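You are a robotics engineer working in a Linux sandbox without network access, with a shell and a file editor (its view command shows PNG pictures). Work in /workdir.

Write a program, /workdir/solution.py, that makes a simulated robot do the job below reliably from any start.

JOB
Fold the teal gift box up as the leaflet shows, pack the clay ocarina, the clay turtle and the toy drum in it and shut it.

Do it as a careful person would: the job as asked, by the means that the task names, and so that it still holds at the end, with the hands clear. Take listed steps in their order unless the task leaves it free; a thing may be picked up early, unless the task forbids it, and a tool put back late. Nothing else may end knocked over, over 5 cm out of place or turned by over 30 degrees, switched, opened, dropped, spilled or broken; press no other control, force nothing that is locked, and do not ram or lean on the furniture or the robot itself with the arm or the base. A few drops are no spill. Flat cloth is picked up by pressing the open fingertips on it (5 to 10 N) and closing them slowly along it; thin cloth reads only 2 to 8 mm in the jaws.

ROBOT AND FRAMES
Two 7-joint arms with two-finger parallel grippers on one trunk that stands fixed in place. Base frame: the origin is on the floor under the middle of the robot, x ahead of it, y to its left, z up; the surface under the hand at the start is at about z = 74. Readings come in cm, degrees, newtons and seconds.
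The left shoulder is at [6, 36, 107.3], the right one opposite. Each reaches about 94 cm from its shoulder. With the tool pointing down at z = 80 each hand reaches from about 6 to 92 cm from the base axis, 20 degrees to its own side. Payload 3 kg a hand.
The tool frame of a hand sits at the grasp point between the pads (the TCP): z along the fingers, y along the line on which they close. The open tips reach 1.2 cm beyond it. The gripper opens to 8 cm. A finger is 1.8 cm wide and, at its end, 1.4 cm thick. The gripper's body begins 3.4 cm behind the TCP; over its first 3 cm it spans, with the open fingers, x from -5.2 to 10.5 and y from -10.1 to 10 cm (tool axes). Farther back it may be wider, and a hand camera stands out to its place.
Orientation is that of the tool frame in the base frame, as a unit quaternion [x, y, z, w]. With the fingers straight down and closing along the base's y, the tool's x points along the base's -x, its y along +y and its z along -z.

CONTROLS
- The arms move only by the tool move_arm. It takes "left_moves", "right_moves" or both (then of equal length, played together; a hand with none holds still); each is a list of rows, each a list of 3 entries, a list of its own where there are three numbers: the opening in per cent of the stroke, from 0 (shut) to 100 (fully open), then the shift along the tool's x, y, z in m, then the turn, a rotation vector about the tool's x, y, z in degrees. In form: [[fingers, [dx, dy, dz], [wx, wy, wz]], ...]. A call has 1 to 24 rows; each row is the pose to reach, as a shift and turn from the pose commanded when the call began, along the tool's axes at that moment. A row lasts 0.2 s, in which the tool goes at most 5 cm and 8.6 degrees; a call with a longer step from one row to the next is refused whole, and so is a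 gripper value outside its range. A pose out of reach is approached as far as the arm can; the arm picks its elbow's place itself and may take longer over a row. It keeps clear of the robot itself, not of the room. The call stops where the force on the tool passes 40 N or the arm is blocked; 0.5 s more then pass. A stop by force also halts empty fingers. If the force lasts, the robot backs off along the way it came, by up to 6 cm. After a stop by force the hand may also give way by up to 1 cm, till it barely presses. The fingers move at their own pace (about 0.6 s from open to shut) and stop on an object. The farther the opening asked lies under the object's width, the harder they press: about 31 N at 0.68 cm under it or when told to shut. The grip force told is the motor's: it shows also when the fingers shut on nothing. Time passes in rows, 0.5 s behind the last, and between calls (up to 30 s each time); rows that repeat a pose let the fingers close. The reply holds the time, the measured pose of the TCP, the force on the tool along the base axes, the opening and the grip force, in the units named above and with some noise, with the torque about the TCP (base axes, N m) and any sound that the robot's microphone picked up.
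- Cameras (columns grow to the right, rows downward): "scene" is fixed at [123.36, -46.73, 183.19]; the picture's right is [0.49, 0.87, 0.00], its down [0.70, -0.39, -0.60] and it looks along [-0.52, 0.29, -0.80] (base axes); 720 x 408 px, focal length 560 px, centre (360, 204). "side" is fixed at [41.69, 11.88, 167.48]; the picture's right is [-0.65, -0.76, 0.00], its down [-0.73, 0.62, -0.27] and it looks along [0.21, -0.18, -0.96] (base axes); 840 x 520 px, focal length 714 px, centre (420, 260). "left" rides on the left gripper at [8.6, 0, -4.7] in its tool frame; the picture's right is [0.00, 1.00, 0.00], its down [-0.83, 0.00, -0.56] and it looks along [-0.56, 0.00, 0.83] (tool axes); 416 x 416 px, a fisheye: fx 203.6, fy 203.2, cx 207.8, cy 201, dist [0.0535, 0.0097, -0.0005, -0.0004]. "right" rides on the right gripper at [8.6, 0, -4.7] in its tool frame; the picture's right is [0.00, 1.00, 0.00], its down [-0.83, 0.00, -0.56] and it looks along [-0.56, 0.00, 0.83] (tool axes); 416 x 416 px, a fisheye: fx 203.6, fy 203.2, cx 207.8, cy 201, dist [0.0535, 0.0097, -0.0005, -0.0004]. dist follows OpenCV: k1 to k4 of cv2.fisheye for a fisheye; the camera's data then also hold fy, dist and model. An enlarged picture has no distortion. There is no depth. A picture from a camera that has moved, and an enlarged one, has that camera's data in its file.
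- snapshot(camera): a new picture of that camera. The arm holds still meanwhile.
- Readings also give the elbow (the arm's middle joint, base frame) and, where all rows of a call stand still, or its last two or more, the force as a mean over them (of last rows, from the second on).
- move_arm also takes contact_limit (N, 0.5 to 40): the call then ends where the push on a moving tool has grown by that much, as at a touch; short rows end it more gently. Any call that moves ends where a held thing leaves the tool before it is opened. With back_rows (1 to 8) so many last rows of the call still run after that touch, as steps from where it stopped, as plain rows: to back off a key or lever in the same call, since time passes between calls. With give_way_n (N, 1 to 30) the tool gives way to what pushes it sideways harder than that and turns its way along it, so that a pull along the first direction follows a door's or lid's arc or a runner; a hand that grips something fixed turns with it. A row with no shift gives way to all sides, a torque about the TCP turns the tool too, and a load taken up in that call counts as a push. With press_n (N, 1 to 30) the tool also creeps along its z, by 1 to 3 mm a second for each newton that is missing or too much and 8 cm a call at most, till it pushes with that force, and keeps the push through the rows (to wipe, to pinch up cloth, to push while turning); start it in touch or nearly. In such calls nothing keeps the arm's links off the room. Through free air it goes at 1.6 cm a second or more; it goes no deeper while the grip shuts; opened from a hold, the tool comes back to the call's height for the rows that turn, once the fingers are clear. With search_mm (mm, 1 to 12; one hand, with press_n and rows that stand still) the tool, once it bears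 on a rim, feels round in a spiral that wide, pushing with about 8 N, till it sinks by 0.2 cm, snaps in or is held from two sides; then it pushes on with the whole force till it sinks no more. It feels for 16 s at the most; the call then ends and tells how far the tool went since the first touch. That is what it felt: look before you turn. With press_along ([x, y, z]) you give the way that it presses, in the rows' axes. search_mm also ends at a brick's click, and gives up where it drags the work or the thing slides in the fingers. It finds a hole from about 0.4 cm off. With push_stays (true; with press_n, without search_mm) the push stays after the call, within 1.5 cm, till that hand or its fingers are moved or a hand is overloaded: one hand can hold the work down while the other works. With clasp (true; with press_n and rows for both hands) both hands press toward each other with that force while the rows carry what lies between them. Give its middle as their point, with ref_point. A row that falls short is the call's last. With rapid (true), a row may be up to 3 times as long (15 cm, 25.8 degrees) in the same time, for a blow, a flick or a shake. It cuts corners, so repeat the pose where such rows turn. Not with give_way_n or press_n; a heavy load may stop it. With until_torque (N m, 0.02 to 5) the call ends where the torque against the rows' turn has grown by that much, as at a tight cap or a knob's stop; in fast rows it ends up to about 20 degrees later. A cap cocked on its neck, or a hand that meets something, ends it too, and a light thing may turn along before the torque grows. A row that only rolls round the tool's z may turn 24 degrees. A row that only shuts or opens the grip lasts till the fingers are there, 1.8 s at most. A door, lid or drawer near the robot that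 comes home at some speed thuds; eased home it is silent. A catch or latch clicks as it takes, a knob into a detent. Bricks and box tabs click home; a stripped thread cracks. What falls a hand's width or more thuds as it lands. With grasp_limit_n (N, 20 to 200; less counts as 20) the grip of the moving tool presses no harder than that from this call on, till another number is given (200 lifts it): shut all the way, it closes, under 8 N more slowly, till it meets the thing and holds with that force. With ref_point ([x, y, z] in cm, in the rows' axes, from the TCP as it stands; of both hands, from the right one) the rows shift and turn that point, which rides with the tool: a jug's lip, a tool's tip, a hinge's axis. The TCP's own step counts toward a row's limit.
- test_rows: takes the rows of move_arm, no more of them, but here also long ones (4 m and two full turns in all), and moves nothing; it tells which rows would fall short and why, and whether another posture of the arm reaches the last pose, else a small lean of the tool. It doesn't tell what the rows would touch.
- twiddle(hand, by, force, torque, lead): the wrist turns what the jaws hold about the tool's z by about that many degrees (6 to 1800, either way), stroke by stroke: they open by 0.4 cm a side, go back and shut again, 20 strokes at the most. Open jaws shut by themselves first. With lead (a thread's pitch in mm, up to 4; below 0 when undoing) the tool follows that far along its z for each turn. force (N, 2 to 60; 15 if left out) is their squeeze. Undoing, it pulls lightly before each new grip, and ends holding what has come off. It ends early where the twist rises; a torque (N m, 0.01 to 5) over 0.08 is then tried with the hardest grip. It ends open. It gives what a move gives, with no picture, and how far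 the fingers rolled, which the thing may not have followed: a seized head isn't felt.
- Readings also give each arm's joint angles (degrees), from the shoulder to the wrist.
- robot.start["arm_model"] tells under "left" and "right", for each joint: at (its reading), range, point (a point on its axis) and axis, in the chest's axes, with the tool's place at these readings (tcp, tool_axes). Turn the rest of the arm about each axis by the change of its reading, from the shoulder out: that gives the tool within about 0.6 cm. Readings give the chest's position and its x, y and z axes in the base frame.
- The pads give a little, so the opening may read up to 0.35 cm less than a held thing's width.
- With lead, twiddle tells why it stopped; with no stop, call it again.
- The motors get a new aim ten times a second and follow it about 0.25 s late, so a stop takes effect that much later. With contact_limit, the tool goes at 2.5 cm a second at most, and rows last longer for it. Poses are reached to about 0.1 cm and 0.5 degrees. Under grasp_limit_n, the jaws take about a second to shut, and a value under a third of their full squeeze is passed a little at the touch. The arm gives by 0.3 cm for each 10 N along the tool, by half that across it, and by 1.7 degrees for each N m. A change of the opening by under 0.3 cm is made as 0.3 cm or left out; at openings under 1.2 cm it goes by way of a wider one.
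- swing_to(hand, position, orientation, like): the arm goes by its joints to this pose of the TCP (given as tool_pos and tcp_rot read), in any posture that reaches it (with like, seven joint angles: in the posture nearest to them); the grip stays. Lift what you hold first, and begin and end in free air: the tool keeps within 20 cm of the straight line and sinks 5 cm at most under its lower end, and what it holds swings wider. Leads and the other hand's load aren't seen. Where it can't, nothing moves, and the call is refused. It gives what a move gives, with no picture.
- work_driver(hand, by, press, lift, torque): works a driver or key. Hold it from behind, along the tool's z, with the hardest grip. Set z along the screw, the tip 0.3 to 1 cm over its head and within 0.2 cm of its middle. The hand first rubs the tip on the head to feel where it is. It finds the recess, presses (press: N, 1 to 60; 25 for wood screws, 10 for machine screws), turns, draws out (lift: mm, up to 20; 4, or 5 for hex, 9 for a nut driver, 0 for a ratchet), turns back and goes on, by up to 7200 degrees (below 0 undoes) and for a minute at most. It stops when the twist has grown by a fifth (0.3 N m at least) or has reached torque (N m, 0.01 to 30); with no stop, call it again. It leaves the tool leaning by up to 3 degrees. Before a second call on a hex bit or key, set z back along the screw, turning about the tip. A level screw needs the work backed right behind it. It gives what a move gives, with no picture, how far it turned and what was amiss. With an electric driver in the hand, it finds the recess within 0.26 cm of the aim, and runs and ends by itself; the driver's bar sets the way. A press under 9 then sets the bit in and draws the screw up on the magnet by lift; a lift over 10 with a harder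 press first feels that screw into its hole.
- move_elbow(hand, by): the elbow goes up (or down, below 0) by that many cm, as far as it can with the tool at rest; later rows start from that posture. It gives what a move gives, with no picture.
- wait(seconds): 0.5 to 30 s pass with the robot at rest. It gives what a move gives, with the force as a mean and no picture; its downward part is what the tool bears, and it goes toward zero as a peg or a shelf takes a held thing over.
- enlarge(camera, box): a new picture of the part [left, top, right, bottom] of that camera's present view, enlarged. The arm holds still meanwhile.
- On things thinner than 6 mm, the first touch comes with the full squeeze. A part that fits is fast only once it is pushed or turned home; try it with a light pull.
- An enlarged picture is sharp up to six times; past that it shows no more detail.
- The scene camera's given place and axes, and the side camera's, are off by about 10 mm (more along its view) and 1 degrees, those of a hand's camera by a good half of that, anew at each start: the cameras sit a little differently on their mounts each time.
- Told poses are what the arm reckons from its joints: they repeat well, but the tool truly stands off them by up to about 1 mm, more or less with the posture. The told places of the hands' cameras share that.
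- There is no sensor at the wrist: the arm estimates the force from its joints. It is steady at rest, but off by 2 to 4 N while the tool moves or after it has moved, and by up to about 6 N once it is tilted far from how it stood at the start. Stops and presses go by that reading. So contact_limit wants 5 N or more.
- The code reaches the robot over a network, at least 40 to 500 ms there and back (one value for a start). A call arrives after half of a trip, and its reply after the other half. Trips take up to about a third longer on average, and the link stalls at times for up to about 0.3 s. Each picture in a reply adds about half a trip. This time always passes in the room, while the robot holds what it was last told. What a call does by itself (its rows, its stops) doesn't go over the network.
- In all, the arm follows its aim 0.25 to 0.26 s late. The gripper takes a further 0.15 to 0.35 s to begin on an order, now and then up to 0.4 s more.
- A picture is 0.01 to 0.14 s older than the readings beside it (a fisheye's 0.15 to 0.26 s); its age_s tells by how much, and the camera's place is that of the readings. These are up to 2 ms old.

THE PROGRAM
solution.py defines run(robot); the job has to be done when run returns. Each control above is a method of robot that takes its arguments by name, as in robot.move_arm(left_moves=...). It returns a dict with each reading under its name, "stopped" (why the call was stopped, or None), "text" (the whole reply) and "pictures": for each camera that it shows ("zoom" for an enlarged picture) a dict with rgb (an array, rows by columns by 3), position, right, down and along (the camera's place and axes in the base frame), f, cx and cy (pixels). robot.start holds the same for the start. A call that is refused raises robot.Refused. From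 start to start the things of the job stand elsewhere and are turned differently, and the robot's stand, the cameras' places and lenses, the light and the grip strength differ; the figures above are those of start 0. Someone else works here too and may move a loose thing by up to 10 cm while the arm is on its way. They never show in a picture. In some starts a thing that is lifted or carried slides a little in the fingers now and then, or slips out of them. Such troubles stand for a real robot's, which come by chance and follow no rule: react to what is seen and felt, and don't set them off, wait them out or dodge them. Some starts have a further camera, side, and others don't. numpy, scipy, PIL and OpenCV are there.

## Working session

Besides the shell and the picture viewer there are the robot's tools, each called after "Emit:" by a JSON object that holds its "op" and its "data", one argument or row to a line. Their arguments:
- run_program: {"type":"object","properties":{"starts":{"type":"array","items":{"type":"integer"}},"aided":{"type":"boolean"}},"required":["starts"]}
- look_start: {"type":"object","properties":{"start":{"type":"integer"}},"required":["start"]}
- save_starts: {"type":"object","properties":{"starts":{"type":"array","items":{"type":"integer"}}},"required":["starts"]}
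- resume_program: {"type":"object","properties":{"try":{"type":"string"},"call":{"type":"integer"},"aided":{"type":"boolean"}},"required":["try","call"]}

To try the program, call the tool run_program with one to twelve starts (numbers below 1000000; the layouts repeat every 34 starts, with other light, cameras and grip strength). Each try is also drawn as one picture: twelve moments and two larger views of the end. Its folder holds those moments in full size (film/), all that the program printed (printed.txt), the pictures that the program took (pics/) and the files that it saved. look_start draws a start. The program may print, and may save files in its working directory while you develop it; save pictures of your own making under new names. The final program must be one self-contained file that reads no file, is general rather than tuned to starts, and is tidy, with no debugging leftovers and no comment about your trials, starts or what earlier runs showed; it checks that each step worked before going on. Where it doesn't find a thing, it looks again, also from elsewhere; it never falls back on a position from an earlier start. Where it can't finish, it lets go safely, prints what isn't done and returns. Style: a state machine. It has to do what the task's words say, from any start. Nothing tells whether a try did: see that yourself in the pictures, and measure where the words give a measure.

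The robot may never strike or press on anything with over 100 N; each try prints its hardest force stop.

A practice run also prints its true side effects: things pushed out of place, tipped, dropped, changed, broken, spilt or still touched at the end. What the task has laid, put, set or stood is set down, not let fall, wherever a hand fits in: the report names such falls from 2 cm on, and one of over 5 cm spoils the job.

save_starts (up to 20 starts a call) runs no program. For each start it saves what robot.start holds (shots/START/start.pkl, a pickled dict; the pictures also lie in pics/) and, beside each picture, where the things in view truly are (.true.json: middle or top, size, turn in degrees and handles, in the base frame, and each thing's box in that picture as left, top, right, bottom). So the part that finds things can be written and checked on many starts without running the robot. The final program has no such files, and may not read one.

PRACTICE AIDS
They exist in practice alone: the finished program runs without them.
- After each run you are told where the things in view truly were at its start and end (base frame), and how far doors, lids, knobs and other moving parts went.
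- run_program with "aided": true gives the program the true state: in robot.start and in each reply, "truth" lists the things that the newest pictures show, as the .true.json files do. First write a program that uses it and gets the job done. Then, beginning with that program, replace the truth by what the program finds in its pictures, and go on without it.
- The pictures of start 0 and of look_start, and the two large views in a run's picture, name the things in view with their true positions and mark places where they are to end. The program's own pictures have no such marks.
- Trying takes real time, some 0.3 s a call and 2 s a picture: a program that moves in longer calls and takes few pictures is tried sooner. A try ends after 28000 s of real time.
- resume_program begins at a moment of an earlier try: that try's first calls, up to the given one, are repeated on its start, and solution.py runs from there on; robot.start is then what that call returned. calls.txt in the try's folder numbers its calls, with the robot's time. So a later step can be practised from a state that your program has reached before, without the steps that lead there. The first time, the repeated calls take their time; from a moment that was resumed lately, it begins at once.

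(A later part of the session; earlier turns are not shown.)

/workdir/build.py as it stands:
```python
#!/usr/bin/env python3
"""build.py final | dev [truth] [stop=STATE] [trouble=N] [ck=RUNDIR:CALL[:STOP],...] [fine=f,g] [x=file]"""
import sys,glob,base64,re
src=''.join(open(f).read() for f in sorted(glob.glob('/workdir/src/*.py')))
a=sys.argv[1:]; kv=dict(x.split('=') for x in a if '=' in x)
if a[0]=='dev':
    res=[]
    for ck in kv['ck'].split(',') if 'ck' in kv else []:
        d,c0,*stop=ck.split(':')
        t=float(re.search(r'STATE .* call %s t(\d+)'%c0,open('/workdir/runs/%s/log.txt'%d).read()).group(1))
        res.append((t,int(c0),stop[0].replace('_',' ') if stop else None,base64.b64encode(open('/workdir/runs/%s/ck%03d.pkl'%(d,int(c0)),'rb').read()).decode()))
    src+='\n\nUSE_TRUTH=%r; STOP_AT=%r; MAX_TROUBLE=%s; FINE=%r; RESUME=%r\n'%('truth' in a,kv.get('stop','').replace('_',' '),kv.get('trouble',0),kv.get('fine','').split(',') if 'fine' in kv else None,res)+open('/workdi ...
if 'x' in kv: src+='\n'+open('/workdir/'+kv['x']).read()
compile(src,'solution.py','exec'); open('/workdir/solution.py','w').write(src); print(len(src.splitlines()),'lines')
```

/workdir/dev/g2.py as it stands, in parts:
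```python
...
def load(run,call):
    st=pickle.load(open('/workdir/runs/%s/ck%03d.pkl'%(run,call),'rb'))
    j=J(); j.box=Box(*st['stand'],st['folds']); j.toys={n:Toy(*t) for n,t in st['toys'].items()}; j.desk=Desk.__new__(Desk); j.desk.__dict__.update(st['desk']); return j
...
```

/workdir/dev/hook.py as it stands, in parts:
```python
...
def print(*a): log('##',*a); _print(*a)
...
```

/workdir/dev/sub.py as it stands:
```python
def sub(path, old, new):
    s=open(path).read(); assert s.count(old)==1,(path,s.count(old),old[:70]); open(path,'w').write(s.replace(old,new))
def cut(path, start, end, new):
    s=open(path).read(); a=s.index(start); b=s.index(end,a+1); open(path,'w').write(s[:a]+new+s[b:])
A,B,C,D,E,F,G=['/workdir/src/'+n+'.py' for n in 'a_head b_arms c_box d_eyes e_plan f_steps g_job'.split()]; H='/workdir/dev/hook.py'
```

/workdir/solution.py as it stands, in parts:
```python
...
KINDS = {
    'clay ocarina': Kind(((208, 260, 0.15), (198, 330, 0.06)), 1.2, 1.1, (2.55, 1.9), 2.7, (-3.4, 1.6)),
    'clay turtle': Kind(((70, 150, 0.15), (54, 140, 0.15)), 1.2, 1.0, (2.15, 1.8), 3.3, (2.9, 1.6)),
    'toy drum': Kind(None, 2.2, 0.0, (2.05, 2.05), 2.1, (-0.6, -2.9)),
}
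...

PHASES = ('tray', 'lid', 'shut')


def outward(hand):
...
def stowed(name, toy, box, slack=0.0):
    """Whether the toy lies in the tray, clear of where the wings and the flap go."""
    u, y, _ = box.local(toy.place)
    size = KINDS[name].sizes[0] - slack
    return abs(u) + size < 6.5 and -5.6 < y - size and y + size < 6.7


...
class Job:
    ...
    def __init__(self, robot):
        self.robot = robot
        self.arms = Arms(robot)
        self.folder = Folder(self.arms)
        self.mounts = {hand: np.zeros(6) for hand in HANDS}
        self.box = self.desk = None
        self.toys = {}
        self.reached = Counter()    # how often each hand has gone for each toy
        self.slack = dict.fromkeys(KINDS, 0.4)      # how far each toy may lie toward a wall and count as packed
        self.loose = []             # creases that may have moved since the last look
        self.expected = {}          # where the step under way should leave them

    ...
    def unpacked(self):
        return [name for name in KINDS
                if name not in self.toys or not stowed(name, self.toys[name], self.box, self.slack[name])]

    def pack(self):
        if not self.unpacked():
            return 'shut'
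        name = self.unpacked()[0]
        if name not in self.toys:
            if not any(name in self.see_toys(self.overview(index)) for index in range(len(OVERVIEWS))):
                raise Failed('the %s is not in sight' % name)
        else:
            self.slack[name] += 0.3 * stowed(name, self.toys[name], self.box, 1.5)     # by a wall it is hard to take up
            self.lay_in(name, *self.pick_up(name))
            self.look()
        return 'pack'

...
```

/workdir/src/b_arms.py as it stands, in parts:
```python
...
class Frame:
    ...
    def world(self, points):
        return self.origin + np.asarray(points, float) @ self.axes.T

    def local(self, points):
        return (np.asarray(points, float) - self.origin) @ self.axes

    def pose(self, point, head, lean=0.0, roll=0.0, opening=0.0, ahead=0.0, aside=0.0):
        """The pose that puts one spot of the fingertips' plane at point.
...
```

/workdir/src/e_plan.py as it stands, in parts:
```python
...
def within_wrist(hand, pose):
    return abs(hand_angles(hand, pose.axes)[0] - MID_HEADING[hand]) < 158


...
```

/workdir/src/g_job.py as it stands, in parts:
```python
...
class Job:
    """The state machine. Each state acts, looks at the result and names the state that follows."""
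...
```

```bash
cd /workdir; ls runs/150_start285 runs/150_start285/film | paste -sd' '; ls runs/150_start285/pics | head -12 | paste -sd' '; python3 - <<'E'
import pickle,cv2,glob,numpy as np
d=pickle.load(open('/workdir/runs/150_start285/view325.pkl','rb')); print(d['truth']['clay ocarina'])
f=sorted(glob.glob('/workdir/runs/150_start285/film/*'))[0]; a=cv2.imread(f); print(f,a.shape)
b=cv2.resize(d['picture']['rgb'][:,:,::-1].astype(np.uint8),(a.shape[0],)*2)
cv2.imwrite('/tmp/a.png',np.hstack([a,b]))
E
grep -c "MOVED ocarina" runs/150_start285/log.txt; grep "MOVED ocarina" runs/150_start285/log.txt | cut -c1-160
```

```text
runs/150_start285: ajar404.png calls.txt ck321.pkl ck331.pkl ck347.pkl ck365.pkl ck383.pkl ck392.pkl ck419.pkl film film.png log.txt look331.pkl look347.pkl look365.pkl look383.pkl look392.pkl look419.pkl pics printed.txt solution.py view325.pkl view335.pkl view352.pkl view369.pkl  runs/150_start285/film: 00_715s.png 01_754s.png 02_754s.png 03_796s.png 04_840s.png 05_840s.png 06_884s.png 07_884s.png 08_935s.png 09_985s.png 10_985s.png 11_1031s.png
374_zoom.json 374_zoom.png 379_zoom.json 379_zoom.png 384_zoom.json 384_zoom.png 385_zoom.json 385_zoom.png 389_zoom.json 389_zoom.png 401_zoom.json 401_zoom.png
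{'name': 'clay ocarina', 'centre': [65.0, -16.9, 75.4], 'size': [5.1, 4.5, 2.2], 'yaw': -79.0, 'tilt': 180, 'foot_top_z': [74.3, 76.5]}
/workdir/runs/150_start285/film/00_715s.png (400, 640, 3)
2
  387 t948 slide/send  R(1.74 4.72 3.06|-2 -2 1|0.3) box 9.4 4.9 t0 MOVED ocarina -4.8 9.5 MOVED turtle -4.7 9.5 MOVED drum -4.6 9.5  q [6.8, -23.7, -6.2, 138.4
  410 t1007 tuck_flap/send  L(2.90 -5.51 7.63|-0 -1 -0|4.6) box 0.1 -0.7 t0 MOVED ocarina 0.8 0.1 MOVED turtle 0.6 0.1 MOVED drum 0.6 0.1 f=93 l=82 q [15.1, 42.
```

View /tmp/a.png

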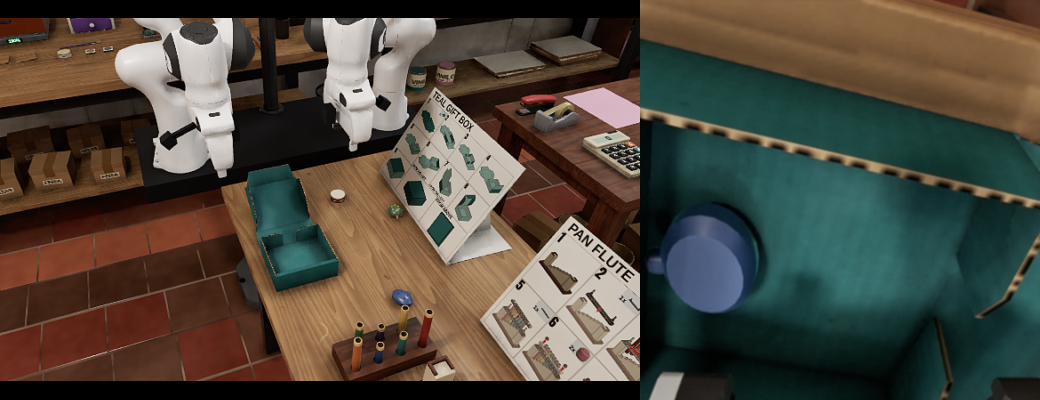

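```bash
cd /workdir; cat > dev/x_wall.py <<'E'
_pick=Job.pick_up; _done=set()
def _p(self,name):
    if name=='clay ocarina' and not _done: self.reached[name,'left']+=3
    hand,goal=_pick(self,name)
    if name not in _done:
        _done.add(name); u,y,z=self.box.local(goal.place)
        if name=='clay ocarina': goal=goal._replace(place=self.box.world((-4.75,1.8,z))); self.reached[name,'left']-=3
        if name=='toy drum': goal=self.box.pose((0.5,-4.25,0.75),90 if within_wrist(hand,self.box.pose((0,0,0),90)) else 270,0,0,4.9)
    return hand,goal
Job.pick_up=_p
E
./build.py dev ck=145_start295:294 x=dev/x_wall.py
```

```text
1887 lines
```

Emit:
{"op": "resume_program", "data": {
  "try": "145_start295",
  "call": 294,
  "aided": true
}}

```text
start 295: the program ran to its end; ended at 960 s after 176 calls; force stops 0; side effects: none; picture: runs/151_start295/film.png
truly, at the start (base frame, cm): teal gift box middle [60.0, -13.6, 74.1], turned 121.0 degrees; clay ocarina middle [81.3, 0.6, 75.1], turned -41.0 degrees; teal gift box inside top [59.8, -13.7, 74.3], turned 121.0 degrees; clay turtle middle [63.1, 11.8, 75.1], turned -59.0 degrees; toy drum middle [40.8, 0.9, 75.1], turned -107.0 degrees; leaflet middle [55.4, 28.1, 87.3], turned -4.0 degrees; teal gift box left back ear middle [57.0, -27.3, 74.1], turned to 0.0 degrees (shut 90.0, open 0.0); teal gift box left lid wing middle [48.3, -31.4, 74.1], turned to 0.0 degrees (shut 90.0, open 0.0); teal gift box back wall middle [51.7, -18.6, 74.1], turned to -0.0 degrees (shut 90.0, open 0.0); teal gift box lid middle [43.8, -23.4, 74.1], turned to -0.0 degrees (shut 90.0, open 0.0); teal gift box left side middle [65.3, -22.3, 74.1], turned to 0.0 degrees (shut 90.0, open 0.0);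 teal gift box lid flap middle [36.3, -27.9, 74.1], turned to 0.0 degrees (shut 90.0, open 0.0); teal gift box right lid wing middle [38.8, -15.8, 74.1], turned to 0.0 degrees (shut 90.0, open 0.0); teal gift box right back ear middle [46.4, -9.9, 74.1], turned to 0.0 degrees (shut 90.0, open 0.0); teal gift box right side middle [54.7, -4.9, 74.1], turned to -0.0 degrees (shut 90.0, open 0.0); teal gift box left front ear middle [73.6, -17.3, 74.1], turned to -0.0 degrees (shut 90.0, open 0.0)
truly, at the end (base frame, cm): teal gift box middle [58.6, -4.3, 74.1], turned 89.0 degrees; clay ocarina middle [56.9, -6.8, 75.4], turned -107.0 degrees; teal gift box inside top [58.5, -4.3, 74.3], turned 89.0 degrees; clay turtle middle [56.8, -1.6, 75.4], turned 103.0 degrees; toy drum middle [62.7, -3.9, 75.4], turned 80.0 degrees; teal gift box right lid wing middle [58.5, 2.9, 78.1], turned to 91.2 degrees (shut 90.0, open 0.0); teal gift box left lid wing middle [58.2, -11.4, 78.1], turned to 91.6 degrees (shut 90.0, open 0.0); leaflet middle [55.4, 28.1, 87.3], turned -4.0 degrees; teal gift box lid middle [57.8, -4.3, 80.0], turned to 86.4 degrees (shut 90.0, open 0.0); teal gift box right side middle [58.7, 3.3, 76.7], turned to 90.6 degrees (shut 90.0, open 0.0); teal gift box left side middle [58.5, -11.9, 76.7], turned to 90.4 degrees (shut 90.0, open 0.0); teal gift box wall top middle [65.5, -4.4, 79.3], turned to 85.1 degrees (shut 90.0, open 0.0); teal gift box lid flap middle [64.6, -4.4, 78.7], turned to 91.5 degrees (shut 90.0, open 0.0); teal gift box right back ear middle [51.8, 0.6, 76.7], turned to 89.5 degrees (shut 90.0, open 0.0); teal gift box left back ear middle [51.7, -9.0, 76.7], turned to 89.4 degrees (shut 90.0, open 0.0); teal gift box inner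 wall middle [65.1, -4.4, 76.8], turned to 94.1 degrees (shut 90.0, open 0.0)
truly, parts that move: teal gift box left back ear turns from 90 (shut) to 0 (open) degrees: 0 at the start, 0 to 90 on the way, 89.4 at the end; teal gift box left lid wing turns from 90 (shut) to 0 (open) degrees: 0 at the start, 0 to 92.2 on the way, 91.6 at the end; teal gift box back wall turns from 90 (shut) to 0 (open) degrees: -0 at the start, -0 to 90.5 on the way, 87 at the end; teal gift box lid turns from 90 (shut) to 0 (open) degrees: -0 at the start, -0.9 to 86.4 on the way, 86.4 at the end; teal gift box left side turns from 90 (shut) to 0 (open) degrees: 0 at the start, 0 to 90.4 on the way, 90.4 at the end; teal gift box lid flap turns from 90 (shut) to 0 (open) degrees: 0 at the start, 0 to 116.9 on the way, 91.5 at the end; teal gift box right lid wing turns from 90 (shut) to 0 (open) degrees: 0 at the start, 0 to 91.7 on the way, 91.2 at the end; teal gift box right back ear turns from 90 (shut) to 0 (open) degrees: 0 at the start, 0 to 90 on the way, 89.5 at the end
Not done: shut
```

```bash
cd /workdir; ./build.py final; grep -v "swing \|stand_aside\|views_from\|rise/\|resync\|LOOK" runs/151_start295/log.txt | sed 's/ q \[.*\] \[.*\]//' | cut -c1-150 | sed '/STATE shut/q'
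```

```text
1745 lines
STATE pack call 294 t609
  296 t616 pick_up/send  R(14.38 -11.55 12.06|0 -0 2|7.3) fw=90
  297 t618 pick_up/send  R(14.32 -11.60 9.03|-1 -0 1|7.3) 
  299 t620 pick_up/send  R(13.84 -14.09 3.31|1 -0 1|7.3) 
  300 t622 touch/send  R(13.68 -15.15 0.77|0 -0 1|7.3) 
  301 t624 grip/send  R(13.67 -15.16 0.78|0 -0 1|4.5) 
  302 t630 carry/send  R(4.36 -5.81 8.65|2 -0 -0|4.2) MOVED ocarina -8.7 -8.8 
  303 t634 carry/send  R(-3.88 1.75 8.72|2 -1 1|4.2) MOVED ocarina -7.7 -9.1 
  304 t636 carry/send  R(-3.87 1.76 3.44|0 -0 -0|4.2) 
  305 t638 touch/send*  R(-3.84 1.77 1.60|0 -1 2|4.2) 
  306 t640 lay_in/send  R(-3.84 1.77 1.60|0 -1 2|5.1) MOVED ocarina -0.1 -0.6 
  307 t641 lay_in/send  R(-3.90 1.79 7.58|1 -1 -1|5.1) 
TOYS tur(25.3 4.1)e0.5 dru(13.6 25.8)e0.1 oca(-4.8 1.8)e0.3
STATE pack call 313 t651
  315 t658 pick_up/send  R(-4.64 1.88 12.81|0 -0 0|5.8) 
  316 t659 pick_up/send  R(-4.71 1.88 9.80|1 -0 0|5.8) 
  318 t661 pick_up/send  R(-3.75 1.75 3.56|1 1 2|5.8) 
  319 t663 touch/send*  R(-3.73 1.82 0.85|0 -0 3|5.8) 
  320 t665 grip/send  R(-3.75 1.81 0.85|0 -1 2|3.8) 
  321 t670 carry/send  R(-3.46 1.53 7.49|0 -0 0|3.8) MOVED ocarina -0.6 2.0 
  322 t672 carry/send  R(-3.42 1.66 7.53|1 -1 0|3.8) 
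  323 t674 carry/send  R(-3.39 1.61 2.26|1 -1 2|3.8) 
  324 t676 touch/send*  R(-3.34 1.60 0.85|1 -1 2|3.8) 
  325 t678 lay_in/send  R(-3.32 1.61 0.85|1 -1 1|4.7) 
  326 t679 lay_in/send  R(-3.38 1.65 6.85|1 -1 -1|4.7) 
TOYS tur(25.2 3.7)e0.4 dru(13.7 25.6)e0.1 oca(-2.7 1.6)e0.3
STATE pack call 332 t689
  334 t698 pick_up/send  R(25.19 3.43 12.35|1 -0 3|7.4) 
  335 t699 pick_up/send  R(25.10 3.72 9.38|1 -0 2|7.4) 
  337 t701 pick_up/send  R(24.89 3.71 3.11|1 -1 2|7.4) 
  338 t703 touch/send  R(24.86 3.65 0.39|1 0 1|7.4) 
  339 t706 grip/send  R(24.85 3.64 0.37|1 0 1|3.9) 
  340 t711 carry/send  R(8.90 2.28 7.46|2 -0 -1|3.9) MOVED turtle 0.9 -16.2 
  341 t713 carry/send  R(2.79 1.74 7.51|2 -1 0|3.9) MOVED turtle 0.4 -6.0 
  342 t715 carry/send  R(2.73 1.71 2.26|1 -1 2|3.9) 
  343 t718 touch/send*  R(2.78 1.65 0.74|0 1 2|3.9) 
  344 t720 lay_in/send  R(2.72 1.68 0.77|1 -0 4|4.8) 
  345 t721 lay_in/send  R(2.69 1.76 6.67|1 -1 -0|4.8) 
TOYS dru(13.7 25.7)e0.1 oca(-2.9 1.6)e0.5 tur(2.4 1.8)e0.4
STATE pack call 351 t731
  353 t739 pick_up/send  R(14.12 27.87 12.28|0 -1 1|7.1) 
  354 t740 pick_up/send  R(14.13 27.84 9.31|0 -0 1|7.1) 
  356 t742 pick_up/send  R(13.81 26.07 3.34|1 -2 1|7.1) 
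  357 t744 touch/send  R(13.63 25.26 0.68|-1 -1 1|7.1) 
  358 t746 grip/send  R(13.63 25.27 0.70|-1 -1 1|4.1) 
  359 t752 carry/send  R(3.99 4.30 12.80|1 0 0|4.1) MOVED drum 21.4 -9.9 
  360 t754 carry/send  R(0.47 -3.68 12.79|1 0 0|4.1) MOVED drum 7.9 -3.8 
  361 t756 carry/send  R(0.45 -3.67 2.99|0 -1 2|4.1) 
  362 t759 touch/send*  R(0.45 -3.69 1.30|-0 0 2|4.1) 
  363 t760 lay_in/send  R(0.45 -3.70 1.31|-0 0 2|5.0) 
  364 t762 lay_in/send  R(0.45 -3.64 7.29|-1 -1 0|5.0) 
TOYS oca(-2.4 1.6)e0.2 tur(2.3 1.8)e0.5 dru(0.3 -3.9)e0.1
STATE pack call 368 t766
STATE shut call 368 t766
```

```bash
cd /workdir; PYTHONPATH=dev python3 - <<'E'
from sub import *
sub(E,"-5.6 < y - size","-5.3 < y - size")
sub(G,'''        self.slack = dict.fromkeys(KINDS, 0.4)      # how far each toy may lie toward a wall and count as packed
''','''        self.regrips = Counter()    # how often a hand has gone for each toy when it lay badly in the tray
''')
sub(G,'''        return [name for name in KINDS
                if name not in self.toys or not stowed(name, self.toys[name], self.box, self.slack[name])]
''','''        """A toy that can't be got away from a wall of the tray is left there; the lid may yet shut over it."""
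        return [name for name in KINDS if name not in self.toys
                or not stowed(name, self.toys[name], self.box, 0.4 if self.regrips[name] < 3 else ANYWHERE)]
''')
sub(G,'''            self.slack[name] += 0.3 * stowed(name, self.toys[name], self.box, 1.5)     # by a wall it is hard to take up
''','''            self.regrips[name] += int(stowed(name, self.toys[name], self.box, ANYWHERE))
''')
sub(E,'''PHASES = ('tray', 'lid', 'shut')
''','''PHASES = ('tray', 'lid', 'shut')
ANYWHERE = 2.0          # the slack with which a toy counts as stowed wherever it lies in the tray
''')
E
./build.py final; awk 'length>125' solution.py; grep -v "swing \|stand_aside\|views_from\|rise/\|resync" runs/151_start295/log.txt | sed 's/ q \[.*\] \[.*\]//' | cut -c1-130 | grep -A9 -m1 "press_lid"; ./build.py dev ck=145_start295:294 x=dev/x_wall.py
```

```text
1747 lines
  397 t839 press_lid/send  L(2.94 -5.86 6.73|4 2 25|4.6) box 0.2 -0.5 t0 f=95 bw=90
  398 t840 press_lid/send  L(2.96 -5.59 6.83|-1 0 1|4.6) box 0.2 -0.5 t0 f=92 l=86 bw=87
LOOK 404 (58.5 -4.3 89.4) mis 0.052 cpu 0.3 err 0.03 -0.05 0.4 bw=87/87 l=86/86 f=70/92 lw=108/91 rw=101/92
TOYS oca?(-2.8 1.6)e0.3 tur?(2.2 1.7)e0.6 dru?(0.3 -3.9)e0.4
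STATE shut call 404 t852
  405 t855 press_lid/send  L(3.02 -5.70 10.02|-0 0 -0|4.6) 
  406 t860 press_lid/send  L(2.99 -5.89 6.86|1 2 16|4.6) f=94 bw=89
  407 t861 press_lid/send  L(3.00 -5.97 6.82|4 1 22|4.6) 
  408 t863 press_lid/send  L(2.99 -5.74 7.04|0 -0 -1|4.6) f=92 l=86 bw=87
LOOK 413 (58.5 -4.3 89.3) mis 0.057 cpu 0.3 err 0.02 -0.02 0.3 bw=87/87 l=87/86 f=70/92 lw=117/91 rw=111/92
1889 lines
```

Emit:
{"op": "resume_program", "data": {
  "try": "145_start295",
  "call": 294,
  "aided": true
}}

```text
start 295: the program ran to its end; ended at 885 s after 130 calls; force stops 1, the hardest at 40 N; side effects: none; picture: runs/152_start295/film.png
truly, at the start (base frame, cm): teal gift box middle [60.0, -13.6, 74.1], turned 121.0 degrees; clay ocarina middle [81.3, 0.6, 75.1], turned -41.0 degrees; teal gift box inside top [59.8, -13.7, 74.3], turned 121.0 degrees; clay turtle middle [63.1, 11.8, 75.1], turned -59.0 degrees; toy drum middle [40.8, 0.9, 75.1], turned -107.0 degrees; leaflet middle [55.4, 28.1, 87.3], turned -4.0 degrees; teal gift box left back ear middle [57.0, -27.3, 74.1], turned to 0.0 degrees (shut 90.0, open 0.0); teal gift box left lid wing middle [48.3, -31.4, 74.1], turned to 0.0 degrees (shut 90.0, open 0.0); teal gift box back wall middle [51.7, -18.6, 74.1], turned to -0.0 degrees (shut 90.0, open 0.0); teal gift box lid middle [43.8, -23.4, 74.1], turned to -0.0 degrees (shut 90.0, open 0.0); teal gift box left side middle [65.3, -22.3, 74.1], turned to 0.0 degrees (shut 90.0, open 0.0); teal gift box lid flap middle [36.3, -27.9, 74.1], turned to 0.0 degrees (shut 90.0, open 0.0); teal gift box right lid wing middle [38.8, -15.8, 74.1], turned to 0.0 degrees (shut 90.0, open 0.0); teal gift box right back ear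 middle [46.4, -9.9, 74.1], turned to 0.0 degrees (shut 90.0, open 0.0); teal gift box right side middle [54.7, -4.9, 74.1], turned to -0.0 degrees (shut 90.0, open 0.0); teal gift box left front ear middle [73.6, -17.3, 74.1], turned to -0.0 degrees (shut 90.0, open 0.0)
truly, at the end (base frame, cm): teal gift box middle [58.0, -5.5, 74.1], turned 89.0 degrees; clay ocarina middle [54.2, -7.8, 75.4], turned -6.0 degrees; teal gift box inside top [57.8, -5.5, 74.3], turned 89.0 degrees; clay turtle middle [57.0, -2.4, 75.4], turned 104.0 degrees; toy drum middle [60.4, -7.7, 75.4], turned -92.0 degrees; teal gift box right lid wing middle [57.5, 1.6, 77.0], turned to 90.9 degrees (shut 90.0, open 0.0); teal gift box left lid wing middle [57.4, -12.7, 77.0], turned to 91.3 degrees (shut 90.0, open 0.0); teal gift box left side middle [57.9, -13.2, 76.7], turned to 90.3 degrees (shut 90.0, open 0.0); teal gift box right side middle [58.0, 2.1, 76.7], turned to 90.6 degrees (shut 90.0, open 0.0); leaflet middle [55.4, 28.1, 87.3], turned -4.0 degrees; teal gift box lid middle [57.3, -5.5, 78.9], turned to 95.1 degrees (shut 90.0, open 0.0); teal gift box right back ear middle [51.2, -0.7, 76.7], turned to 89.5 degrees (shut 90.0, open 0.0); teal gift box left back ear middle [51.1, -10.2, 76.7], turned to 89.5 degrees (shut 90.0, open 0.0); teal gift box wall top middle [64.8, -5.6, 79.3], turned to 84.2 degrees (shut 90.0, open 0.0); teal gift box back wall middle [50.7, -5.5, 76.7], turned to 87.7 degrees (shut 90.0, open 0.0); teal gift box inner wall middle [64.4, -5.6, 76.8], turned to 95.0 degrees (shut 90.0, open 0.0)
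truly, parts that move: teal gift box left back ear turns from 90 (shut) to 0 (open) degrees: 0 at the start, 0 to 90 on the way, 89.5 at the end; teal gift box left lid wing turns from 90 (shut) to 0 (open) degrees: 0 at the start, 0 to 92.2 on the way, 91.3 at the end; teal gift box back wall turns from 90 (shut) to 0 (open) degrees: -0 at the start, -0 to 90.5 on the way, 87.7 at the end; teal gift box lid turns from 90 (shut) to 0 (open) degrees: -0 at the start, -0.7 to 95.1 on the way, 95.1 at the end; teal gift box left side turns from 90 (shut) to 0 (open) degrees: 0 at the start, 0 to 90.4 on the way, 90.3 at the end; teal gift box lid flap turns from 90 (shut) to 0 (open) degrees: 0 at the start, 0 to 109.1 on the way, 84.6 at the end; teal gift box right lid wing turns from 90 (shut) to 0 (open) degrees: 0 at the start, 0 to 91.7 on the way, 90.9 at the end; teal gift box right back ear turns from 90 (shut) to 0 (open) degrees: 0 at the start, 0 to 90 on the way, 89.5 at the end
Trouble with pack: stopped in row 10 (left hand): the force on the tool passed its limit at 40 N (the readings are from after the stop); the commanded pose is now the measured one
The box is folded, packed and shut.
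```

```bash
cd /workdir; ./build.py final; grep "TOYS\|##\|grip/\|STATE\|END" runs/152_start295/log.txt | sed 's/ q \[.*\] \[.*\]//' | cut -c1-150
```

```text
1747 lines
STATE pack call 294 t609
  301 t624 grip/send  R(13.67 -15.14 0.77|0 0 1|4.5) 
TOYS tur(25.2 4.1)e0.5 dru(13.6 25.9)e0.0 oca(-4.4 1.8)e0.4
STATE pack call 313 t652
  322 t670 grip/send  L(-4.02 1.65 1.67|-0 -0 -1|3.7) 
## Trouble with pack: stopped in row 10 (left hand): the force on the tool passed its limit at 40 N (the readings are from after the stop); the comman
TOYS tur(25.6 4.2)e0.5 dru(14.0 25.9)e0.1 oca(-2.1 3.7)e0.2
STATE pack call 332 t685
  339 t701 grip/send  R(25.41 3.96 0.50|2 -1 2|3.9) 
TOYS dru(13.9 26.0)e0.1 oca(-1.9 3.6)e0.3 tur(2.6 1.1)e0.6
STATE pack call 351 t725
  358 t741 grip/send  R(13.94 25.74 0.74|0 0 2|4.1) 
TOYS oca(-2.0 3.6)e0.3 tur(2.4 0.9)e0.8 dru(0.3 -3.7)e0.2
STATE pack call 369 t762
  376 t777 grip/send  R(0.45 -3.69 0.94|-0 -1 2|4.1) 
TOYS oca(-2.0 3.6)e0.3 tur(2.4 1.0)e0.8 dru(-2.3 -2.2)e0.3
STATE pack call 387 t800
STATE shut call 387 t800
  390 t810 grip/send  R(-7.76 0.01 3.03|0 1 4|0.3) 
TOYS oca(-1.9 3.6)e0.4 tur(2.5 0.9)e0.7 dru(-1.9 -2.3)e0.2
STATE shut call 397 t823
TOYS oca?(-1.9 3.6)e0.4 tur?(2.5 0.9)e0.6 dru?(-1.9 -2.3)e0.2
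STATE shut call 424 t885
## The box is folded, packed and shut.
END t885 lw=91 rw=91 lbe=90 rbe=90 ls=91 rs=90 f=85 l=95 bw=88 wt=84 iw=95 fw=90 lfe=90
```

```bash
cd /workdir; grep -A11 -m1 "^  319" runs/152_start295/log.txt | sed 's/ q \[.*\] \[.*\]//' | cut -c1-190; ./build.py final; cp solution.py dev/final_v7.py; python3 -m pyflakes solution.py 2>&1 | head; tail -5 solution.py
```

```text
1747 lines
python3.13: No module named pyflakes
          'wings': 7, 'pack': 18, 'shut': 9}


def run(robot):
    Job(robot).run()
```

Emit:
{"op": "run_program", "data": {
  "starts": [296,297,298,299,300,301,302,303,304,305,306,307],
  "aided": false
}}

```text
start 296: the program ran to its end; ended at 868 s after 382 calls; force stops 0; side effects: none; picture: runs/153_start296/film.png
truly, at the start (base frame, cm): teal gift box middle [55.5, -0.3, 74.1], turned -121.0 degrees; clay ocarina middle [59.2, 21.1, 75.1], turned -24.0 degrees; teal gift box inside top [55.6, -0.4, 74.3], turned -121.0 degrees; clay turtle middle [67.2, 21.3, 75.1], turned -17.0 degrees; toy drum middle [49.6, 23.4, 75.1], turned 70.0 degrees; leaflet middle [53.0, 39.5, 87.3], turned -3.0 degrees; teal gift box right front ear middle [41.9, -4.1, 74.1], turned to -0.0 degrees (shut 90.0, open 0.0); teal gift box right side middle [50.2, -9.1, 74.1], turned to -0.0 degrees (shut 90.0, open 0.0); teal gift box front wall middle [47.1, 4.7, 74.1], turned to -0.0 degrees (shut 90.0, open 0.0); teal gift box wall top middle [44.7, 6.2, 74.1], turned to -0.0 degrees (shut 90.0, open 0.0); teal gift box inner wall middle [42.2, 7.6, 74.1], turned to 0.0 degrees (shut 90.0, open 0.0); teal gift box right back ear middle [58.5, -14.1, 74.1], turned to 0.0 degrees (shut 90.0, open 0.0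); teal gift box left front ear middle [52.4, 13.4, 74.1], turned to -0.0 degrees (shut 90.0, open 0.0); teal gift box back wall middle [63.8, -5.3, 74.1], turned to -0.0 degrees (shut 90.0, open 0.0); teal gift box left side middle [60.7, 8.4, 74.1], turned to -0.0 degrees (shut 90.0, open 0.0); teal gift box left back ear middle [69.0, 3.4, 74.1], turned to 0.0 degrees (shut 90.0, open 0.0)
truly, at the end (base frame, cm): teal gift box middle [56.7, -4.5, 74.1], turned 89.0 degrees; clay ocarina middle [55.1, -1.2, 75.4], turned 88.0 degrees; teal gift box inside top [56.5, -4.5, 74.3], turned 89.0 degrees; clay turtle middle [55.1, -7.0, 75.4], turned 96.0 degrees; toy drum middle [59.7, -4.1, 75.4], turned 20.0 degrees; teal gift box left lid wing middle [56.1, -11.6, 77.3], turned to 90.7 degrees (shut 90.0, open 0.0); teal gift box right lid wing middle [56.4, 2.7, 77.3], turned to 90.8 degrees (shut 90.0, open 0.0); teal gift box left side middle [56.5, -12.1, 76.7], turned to 91.5 degrees (shut 90.0, open 0.0); teal gift box right side middle [56.9, 3.2, 76.7], turned to 89.7 degrees (shut 90.0, open 0.0); teal gift box lid middle [56.0, -4.5, 79.2], turned to 93.0 degrees (shut 90.0, open 0.0); teal gift box right back ear middle [50.0, 0.5, 76.7], turned to 89.4 degrees (shut 90.0, open 0.0); teal gift box wall top middle [63.6, -4.6, 79.3], turned to 84.7 degrees (shut 90.0, open 0.0); teal gift box left back ear middle [49.8, -9.1, 76.6], turned to 89.5 degrees (shut 90.0, open 0.0); teal gift box left front ear middle [63.4, -9.3, 76.6], turned to 89.6 degrees (shut 90.0, open 0.0); teal gift box right front ear middle [63.6, 0.1, 76.7], turned to 89.6 degrees (shut 90.0, open 0.0); teal gift box lid flap middle [62.7, -4.6, 77.0], turned to 86.7 degrees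 (shut 90.0, open 0.0)
truly, parts that move: teal gift box right front ear turns from 90 (shut) to 0 (open) degrees: -0 at the start, -51.1 to 162.9 on the way, 89.6 at the end; teal gift box right side turns from 90 (shut) to 0 (open) degrees: -0 at the start, -8.6 to 153.5 on the way, 89.7 at the end; teal gift box front wall turns from 90 (shut) to 0 (open) degrees: -0 at the start, -0 to 90.6 on the way, 89.5 at the end; teal gift box wall top turns from 90 (shut) to 0 (open) degrees: -0 at the start, -0 to 97.7 on the way, 84.7 at the end; teal gift box inner wall turns from 90 (shut) to 0 (open) degrees: 0 at the start, -2.9 to 110 on the way, 94.4 at the end; teal gift box right back ear turns from 90 (shut) to 0 (open) degrees: 0 at the start, -51 to 166.2 on the way, 89.4 at the end; teal gift box left front ear turns from 90 (shut) to 0 (open) degrees: -0 at the start, -53 to 163.3 on the way, 89.6 at the end; teal gift box back wall turns from 90 (shut) to 0 (open) degrees: -0 at the start, -0.1 to 90.5 on the way, 86.4 at the end
The box is folded, packed and shut.

start 297: the program ran to its end; ended at 899 s after 378 calls; force stops 0; side effects: none; picture: runs/153_start297/film.png
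truly, at the start (base frame, cm): teal gift box middle [46.8, -8.3, 74.1], turned -80.0 degrees; clay ocarina middle [81.4, 6.2, 75.1], turned -26.0 degrees; teal gift box inside top [47.0, -8.3, 74.3], turned -80.0 degrees; clay turtle middle [67.4, 13.1, 75.1], turned -11.0 degrees; toy drum middle [41.9, 10.4, 75.1], turned 178.0 degrees; leaflet middle [59.0, 32.2, 87.3], turned 1.0 degrees; teal gift box right back ear middle [58.1, -16.8, 74.1], turned to 0.0 degrees (shut 90.0, open 0.0); teal gift box right lid wing middle [67.3, -14.1, 74.1], turned to 0.0 degrees (shut 90.0, open 0.0); teal gift box right side middle [48.5, -18.4, 74.1], turned to -0.0 degrees (shut 90.0, open 0.0); teal gift box back wall middle [56.4, -6.7, 74.1], turned to -0.0 degrees (shut 90.0, open 0.0); teal gift box lid middle [65.5, -5.1, 74.1], turned to 0.0 degrees (shut 90.0, open 0.0); teal gift box right front ear middle [38.9, -20.0, 74.1], turned to -0.0 degrees (shut 90.0, open 0.0); teal gift box lid flap middle [74.1, -3.7, 74.1], turned to 0.0 degrees (shut 90.0, open 0.0); teal gift box front wall middle [37.2, -10.0, 74.1], turned to -0.0 degrees (shut 90.0, open 0.0); teal gift box left back ear middle [54.6, 3.4, 74.1], turned to 0.0 degrees (shut 90.0, open 0.0); teal gift box left lid wing middle [64.3, 3.9, 74.1], turned to 0.0 degrees (shut 90.0, open 0.0)
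truly, at the end (base frame, cm): teal gift box middle [56.3, -7.4, 74.1], turned 89.0 degrees; clay ocarina middle [55.2, -4.3, 75.4], turned -96.0 degrees; teal gift box inside top [56.1, -7.4, 74.3], turned 89.0 degrees; clay turtle middle [54.9, -9.8, 75.4], turned 90.0 degrees; toy drum middle [59.8, -8.5, 75.4], turned -157.0 degrees; teal gift box right lid wing middle [56.0, -0.2, 77.1], turned to 91.9 degrees (shut 90.0, open 0.0); teal gift box left lid wing middle [55.7, -14.5, 77.1], turned to 91.9 degrees (shut 90.0, open 0.0); teal gift box right side middle [56.4, 0.3, 76.7], turned to 89.7 degrees (shut 90.0, open 0.0); teal gift box left side middle [56.1, -15.0, 76.7], turned to 91.5 degrees (shut 90.0, open 0.0); teal gift box lid middle [55.6, -7.4, 79.0], turned to 94.3 degrees (shut 90.0, open 0.0); teal gift box right back ear middle [49.5, -2.4, 76.7], turned to 89.5 degrees (shut 90.0, open 0.0); teal gift box wall top middle [63.1, -7.5, 79.3], turned to 86.1 degrees (shut 90.0, open 0.0); teal gift box left back ear middle [49.3, -12.0, 76.6], turned to 89.5 degrees (shut 90.0, open 0.0); teal gift box right front ear middle [63.2, -2.8, 76.7], turned to 89.6 degrees (shut 90.0, open 0.0); teal gift box left front ear middle [63.0, -12.2, 76.6], turned to 89.6 degrees (shut 90.0, open 0.0); teal gift box back wall middle [49.0, -7.2, 76.7], turned to 87.7 degrees (shut 90.0, open 0.0)
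truly, parts that move: teal gift box right back ear turns from 90 (shut) to 0 (open) degrees: 0 at the start, -47.6 to 163.6 on the way, 89.5 at the end; teal gift box right lid wing turns from 90 (shut) to 0 (open) degrees: 0 at the start, 0 to 170.8 on the way, 91.9 at the end; teal gift box right side turns from 90 (shut) to 0 (open) degrees: -0 at the start, -7.7 to 152.6 on the way, 89.7 at the end; teal gift box back wall turns from 90 (shut) to 0 (open) degrees: -0 at the start, -0.1 to 90.5 on the way, 87.7 at the end; teal gift box lid turns from 90 (shut) to 0 (open) degrees: 0 at the start, -1.4 to 94.3 on the way, 94.3 at the end; teal gift box right front ear turns from 90 (shut) to 0 (open) degrees: -0 at the start, -47.7 to 162.9 on the way, 89.6 at the end; teal gift box lid flap turns from 90 (shut) to 0 (open) degrees: 0 at the start, 0 to 114.3 on the way, 85.4 at the end; teal gift box front wall turns from 90 (shut) to 0 (open) degrees: -0 at the start, -0 to 90.6 on the way, 89.5 at the end
The box is folded, packed and shut.

start 298: the program ran to its end; ended at 811 s after 383 calls; force stops 0; side effects: none; picture: runs/153_start298/film.png
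truly, at the start (base frame, cm): teal gift box middle [69.2, -2.0, 74.1], turned 93.0 degrees; clay ocarina middle [89.9, 13.2, 75.1], turned 107.0 degrees; teal gift box inside top [69.0, -2.0, 74.3], turned 93.0 degrees; clay turtle middle [64.6, 16.7, 75.1], turned 131.0 degrees; toy drum middle [56.0, 17.5, 75.1], turned -102.0 degrees; leaflet middle [65.0, 32.3, 87.3], turned 0.0 degrees; teal gift box left lid wing middle [50.4, -12.0, 74.1], turned to 0.0 degrees (shut 90.0, open 0.0); teal gift box left back ear middle [60.0, -12.7, 74.1], turned to 0.0 degrees (shut 90.0, open 0.0); teal gift box lid middle [50.3, -2.9, 74.1], turned to 0.0 degrees (shut 90.0, open 0.0); teal gift box left side middle [69.7, -12.2, 74.1], turned to -0.0 degrees (shut 90.0, open 0.0); teal gift box back wall middle [59.5, -2.5, 74.1], turned to -0.0 degrees (shut 90.0, open 0.0); teal gift box lid flap middle [41.5, -3.3, 74.1], turned to 0.0 degrees (shut 90.0, open 0.0); teal gift box right back ear middle [59.0, 7.7, 74.1], turned to 0.0 degrees (shut 90.0, open 0.0); teal gift box right side middle [68.7, 8.2, 74.1], turned to -0.0 degrees (shut 90.0, open 0.0); teal gift box right lid wing middle [49.5, 6.2, 74.1], turned to 0.0 degrees (shut 90.0, open 0.0); teal gift box right front ear middle [78.4, 8.7, 74.1], turned to -0.0 degrees (shut 90.0, open 0.0)
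truly, at the end (base frame, cm): teal gift box middle [61.5, 2.4, 74.1], turned 90.0 degrees; clay ocarina middle [60.0, -0.5, 75.4], turned -150.0 degrees; teal gift box inside top [61.3, 2.4, 74.3], turned 90.0 degrees; clay turtle middle [59.9, 6.0, 75.4], turned 110.0 degrees; toy drum middle [64.5, 2.7, 75.4], turned -168.0 degrees; leaflet middle [65.3, 32.4, 87.3], turned 0.0 degrees; teal gift box right lid wing middle [61.1, 9.6, 77.0], turned to 90.4 degrees (shut 90.0, open 0.0); teal gift box left lid wing middle [61.0, -4.7, 77.0], turned to 91.6 degrees (shut 90.0, open 0.0); teal gift box right side middle [61.6, 10.1, 76.7], turned to 89.6 degrees (shut 90.0, open 0.0); teal gift box left side middle [61.4, -5.2, 76.7], turned to 91.3 degrees (shut 90.0, open 0.0); teal gift box lid middle [60.8, 2.4, 79.0], turned to 94.6 degrees (shut 90.0, open 0.0); teal gift box right back ear middle [54.7, 7.3, 76.7], turned to 89.5 degrees (shut 90.0, open 0.0); teal gift box wall top middle [68.4, 2.4, 79.3], turned to 84.4 degrees (shut 90.0, open 0.0); teal gift box left back ear middle [54.6, -2.3, 76.6], turned to 89.5 degrees (shut 90.0, open 0.0); teal gift box right front ear middle [68.4, 7.1, 76.7], turned to 89.6 degrees (shut 90.0, open 0.0); teal gift box left front ear middle [68.3, -2.3, 76.6], turned to 89.6 degrees (shut 90.0, open 0.0)
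truly, parts that move: teal gift box left lid wing turns from 90 (shut) to 0 (open) degrees: 0 at the start, 0 to 172 on the way, 91.6 at the end; teal gift box left back ear turns from 90 (shut) to 0 (open) degrees: 0 at the start, -46.2 to 167 on the way, 89.5 at the end; teal gift box lid turns from 90 (shut) to 0 (open) degrees: 0 at the start, -0.8 to 94.6 on the way, 94.6 at the end; teal gift box left side turns from 90 (shut) to 0 (open) degrees: -0 at the start, -8.2 to 152.2 on the way, 91.3 at the end; teal gift box back wall turns from 90 (shut) to 0 (open) degrees: -0 at the start, -0.5 to 90.5 on the way, 86.6 at the end; teal gift box lid flap turns from 90 (shut) to 0 (open) degrees: 0 at the start, -1.3 to 107.4 on the way, 85.1 at the end; teal gift box right back ear turns from 90 (shut) to 0 (open) degrees: 0 at the start, -38.6 to 164.4 on the way, 89.5 at the end; teal gift box right side turns from 90 (shut) to 0 (open) degrees: -0 at the start, -0 to 150.1 on the way, 89.6 at the end
The box is folded, packed and shut.

start 299: the program ran to its end; ended at 964 s after 376 calls; force stops 1, the hardest at 48 N; side effects: none; picture: runs/153_start299/film.png
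truly, at the start (base frame, cm): teal gift box middle [56.4, -21.0, 74.1], turned -93.0 degrees; clay ocarina middle [74.5, -1.1, 75.1], turned -73.0 degrees; teal gift box inside top [56.5, -21.1, 74.3], turned -93.0 degrees; clay turtle middle [60.9, 2.7, 75.1], turned 28.0 degrees; toy drum middle [50.7, 5.1, 75.1], turned 118.0 degrees; leaflet middle [56.3, 19.8, 87.3], turned 0.0 degrees; teal gift box right front ear middle [46.2, -30.8, 74.1], turned to -0.0 degrees (shut 90.0, open 0.0); teal gift box right side middle [55.9, -31.3, 74.1], turned to -0.0 degrees (shut 90.0, open 0.0); teal gift box front wall middle [46.6, -20.6, 74.1], turned to -0.0 degrees (shut 90.0, open 0.0); teal gift box wall top middle [43.8, -20.5, 74.1], turned to -0.0 degrees (shut 90.0, open 0.0); teal gift box inner wall middle [40.9, -20.3, 74.1], turned to 0.0 degrees (shut 90.0, open 0.0); teal gift box right back ear middle [65.6, -31.7, 74.1], turned to 0.0 degrees (shut 90.0, open 0.0); teal gift box back wall middle [66.1, -21.5, 74.1], turned to -0.0 degrees (shut 90.0, open 0.0); teal gift box left front ear middle [47.1, -10.4, 74.1], turned to -0.0 degrees (shut 90.0, open 0.0); teal gift box left side middle [56.8, -10.8, 74.1], turned to -0.0 degrees (shut 90.0, open 0.0); teal gift box left back ear middle [66.5, -11.3, 74.1], turned to 0.0 degrees (shut 90.0, open 0.0)
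truly, at the end (base frame, cm): teal gift box middle [57.1, -7.4, 74.1], turned 91.0 degrees; clay ocarina middle [55.5, -4.2, 75.4], turned 98.0 degrees; teal gift box inside top [56.9, -7.4, 74.3], turned 91.0 degrees; clay turtle middle [55.8, -9.5, 75.4], turned 69.0 degrees; toy drum middle [60.4, -6.8, 75.4], turned 40.0 degrees; leaflet middle [56.3, 19.8, 87.3], turned 0.0 degrees; teal gift box right lid wing middle [56.5, -0.3, 77.0], turned to 92.9 degrees (shut 90.0, open 0.0); teal gift box left lid wing middle [56.7, -14.5, 77.0], turned to 92.5 degrees (shut 90.0, open 0.0); teal gift box right side middle [57.0, 0.3, 76.7], turned to 90.1 degrees (shut 90.0, open 0.0); teal gift box left side middle [57.1, -15.0, 76.7], turned to 91.5 degrees (shut 90.0, open 0.0); teal gift box lid middle [56.4, -7.4, 78.9], turned to 94.9 degrees (shut 90.0, open 0.0); teal gift box right back ear middle [50.2, -2.7, 76.7], turned to 89.5 degrees (shut 90.0, open 0.0); teal gift box left back ear middle [50.3, -12.2, 76.6], turned to 89.5 degrees (shut 90.0, open 0.0); teal gift box wall top middle [63.9, -7.3, 79.3], turned to 88.7 degrees (shut 90.0, open 0.0); teal gift box left front ear middle [64.0, -12.0, 76.6], turned to 89.6 degrees (shut 90.0, open 0.0); teal gift box back wall middle [49.8, -7.5, 76.7], turned to 87.7 degrees (shut 90.0, open 0.0)
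truly, parts that move: teal gift box right front ear turns from 90 (shut) to 0 (open) degrees: -0 at the start, -49.8 to 162 on the way, 89.6 at the end; teal gift box right side turns from 90 (shut) to 0 (open) degrees: -0 at the start, -0 to 153.1 on the way, 90.1 at the end; teal gift box front wall turns from 90 (shut) to 0 (open) degrees: -0 at the start, -0 to 90.6 on the way, 89.4 at the end; teal gift box wall top turns from 90 (shut) to 0 (open) degrees: -0 at the start, -0 to 98.3 on the way, 88.7 at the end; teal gift box inner wall turns from 90 (shut) to 0 (open) degrees: 0 at the start, -0.3 to 109.9 on the way, 90.5 at the end; teal gift box right back ear turns from 90 (shut) to 0 (open) degrees: 0 at the start, -49.7 to 163.5 on the way, 89.5 at the end; teal gift box back wall turns from 90 (shut) to 0 (open) degrees: -0 at the start, -0 to 90.5 on the way, 87.7 at the end; teal gift box left front ear turns from 90 (shut) to 0 (open) degrees: -0 at the start, -50.5 to 161.3 on the way, 89.6 at the end
Trouble with back wall: stopped in row 3 (right hand): the force on the tool passed its limit at 48 N (the readings are from after the stop); the commanded pose is now the measured one
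The box is folded, packed and shut.

start 300: the program ran to its end; ended at 854 s after 415 calls; force stops 0; side effects: none; picture: runs/153_start300/film.png
truly, at the start (base frame, cm): teal gift box middle [51.3, -6.4, 74.1], turned 100.0 degrees; clay ocarina middle [70.5, 10.4, 75.1], turned 43.0 degrees; teal gift box inside top [51.2, -6.4, 74.3], turned 100.0 degrees; clay turtle middle [57.8, 12.5, 75.1], turned -5.0 degrees; toy drum middle [43.2, 11.3, 75.1], turned 152.0 degrees; leaflet middle [58.2, 30.3, 87.3], turned 0.0 degrees; teal gift box right side middle [49.6, 3.7, 74.1], turned to -0.0 degrees (shut 90.0, open 0.0); teal gift box right back ear middle [40.1, 2.0, 74.1], turned to 0.0 degrees (shut 90.0, open 0.0); teal gift box right front ear middle [59.3, 5.3, 74.1], turned to -0.0 degrees (shut 90.0, open 0.0); teal gift box left front ear middle [62.7, -14.8, 74.1], turned to -0.0 degrees (shut 90.0, open 0.0); teal gift box right lid wing middle [30.9, -0.6, 74.1], turned to 0.0 degrees (shut 90.0, open 0.0); teal gift box left side middle [53.1, -16.5, 74.1], turned to -0.0 degrees (shut 90.0, open 0.0); teal gift box wall top middle [63.8, -4.3, 74.1], turned to -0.0 degrees (shut 90.0, open 0.0); teal gift box front wall middle [60.9, -4.8, 74.1], turned to -0.0 degrees (shut 90.0, open 0.0); teal gift box inner wall middle [66.6, -3.8, 74.1], turned to -0.0 degrees (shut 90.0, open 0.0); teal gift box back wall middle [41.8, -8.0, 74.1], turned to -0.0 degrees (shut 90.0, open 0.0)
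truly, at the end (base frame, cm): teal gift box middle [58.6, -4.1, 74.1], turned 89.0 degrees; clay ocarina middle [57.0, -7.6, 75.4], turned 88.0 degrees; teal gift box inside top [58.4, -4.1, 74.3], turned 89.0 degrees; clay turtle middle [57.2, -1.8, 75.4], turned -81.0 degrees; toy drum middle [62.0, -4.6, 75.4], turned -99.0 degrees; teal gift box right lid wing middle [58.3, 3.1, 77.1], turned to 90.9 degrees (shut 90.0, open 0.0); teal gift box left lid wing middle [57.9, -11.3, 77.1], turned to 90.9 degrees (shut 90.0, open 0.0); teal gift box right side middle [58.8, 3.5, 76.7], turned to 89.8 degrees (shut 90.0, open 0.0); teal gift box left side middle [58.4, -11.7, 76.7], turned to 90.6 degrees (shut 90.0, open 0.0); leaflet middle [58.2, 30.3, 87.3], turned 0.0 degrees; teal gift box lid middle [57.9, -4.1, 79.0], turned to 94.6 degrees (shut 90.0, open 0.0); teal gift box right back ear middle [51.9, 0.9, 76.7], turned to 89.5 degrees (shut 90.0, open 0.0); teal gift box wall top middle [65.4, -4.3, 79.3], turned to 85.1 degrees (shut 90.0, open 0.0); teal gift box left back ear middle [51.6, -8.7, 76.7], turned to 89.5 degrees (shut 90.0, open 0.0); teal gift box left front ear middle [65.3, -9.0, 76.7], turned to 89.6 degrees (shut 90.0, open 0.0); teal gift box right front ear middle [65.5, 0.4, 76.7], turned to 89.6 degrees (shut 90.0, open 0.0)
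truly, parts that move: teal gift box right side turns from 90 (shut) to 0 (open) degrees: -0 at the start, -0 to 151 on the way, 89.8 at the end; teal gift box right back ear turns from 90 (shut) to 0 (open) degrees: 0 at the start, -42 to 162.5 on the way, 89.5 at the end; teal gift box right front ear turns from 90 (shut) to 0 (open) degrees: -0 at the start, -42.1 to 160.9 on the way, 89.6 at the end; teal gift box left front ear turns from 90 (shut) to 0 (open) degrees: -0 at the start, -41.9 to 162.6 on the way, 89.6 at the end; teal gift box right lid wing turns from 90 (shut) to 0 (open) degrees: 0 at the start, 0 to 171.3 on the way, 90.9 at the end; teal gift box left side turns from 90 (shut) to 0 (open) degrees: -0 at the start, -0 to 151.1 on the way, 90.6 at the end; teal gift box wall top turns from 90 (shut) to 0 (open) degrees: -0 at the start, -0 to 97.7 on the way, 85.1 at the end; teal gift box front wall turns from 90 (shut) to 0 (open) degrees: -0 at the start, -0 to 90.1 on the way, 89.5 at the end
The box is folded, packed and shut.

start 301: the program ran to its end; ended at 867 s after 381 calls; force stops 0; side effects: none; picture: runs/153_start301/film.png
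truly, at the start (base frame, cm): teal gift box middle [66.9, -12.9, 74.1], turned 76.0 degrees; clay ocarina middle [82.5, 3.9, 75.1], turned 82.0 degrees; teal gift box inside top [66.8, -12.9, 74.3], turned 76.0 degrees; clay turtle middle [69.6, 12.2, 75.1], turned -90.0 degrees; toy drum middle [57.7, 10.0, 75.1], turned -87.0 degrees; leaflet middle [66.9, 27.7, 87.3], turned 1.0 degrees; teal gift box left side middle [64.6, -22.8, 74.1], turned to -0.0 degrees (shut 90.0, open 0.0); teal gift box left back ear middle [55.1, -20.5, 74.1], turned to 0.0 degrees (shut 90.0, open 0.0); teal gift box left front ear middle [74.0, -25.1, 74.1], turned to -0.0 degrees (shut 90.0, open 0.0); teal gift box left lid wing middle [46.1, -17.3, 74.1], turned to 0.0 degrees (shut 90.0, open 0.0); teal gift box back wall middle [57.5, -10.6, 74.1], turned to -0.0 degrees (shut 90.0, open 0.0); teal gift box front wall middle [76.4, -15.2, 74.1], turned to -0.0 degrees (shut 90.0, open 0.0); teal gift box wall top middle [79.2, -15.9, 74.1], turned to -0.0 degrees (shut 90.0, open 0.0); teal gift box right lid wing middle [50.4, 0.5, 74.1], turned to 0.0 degrees (shut 90.0, open 0.0); teal gift box right back ear middle [59.9, -0.7, 74.1], turned to 0.0 degrees (shut 90.0, open 0.0); teal gift box inner wall middle [82.0, -16.5, 74.1], turned to 0.0 degrees (shut 90.0, open 0.0)
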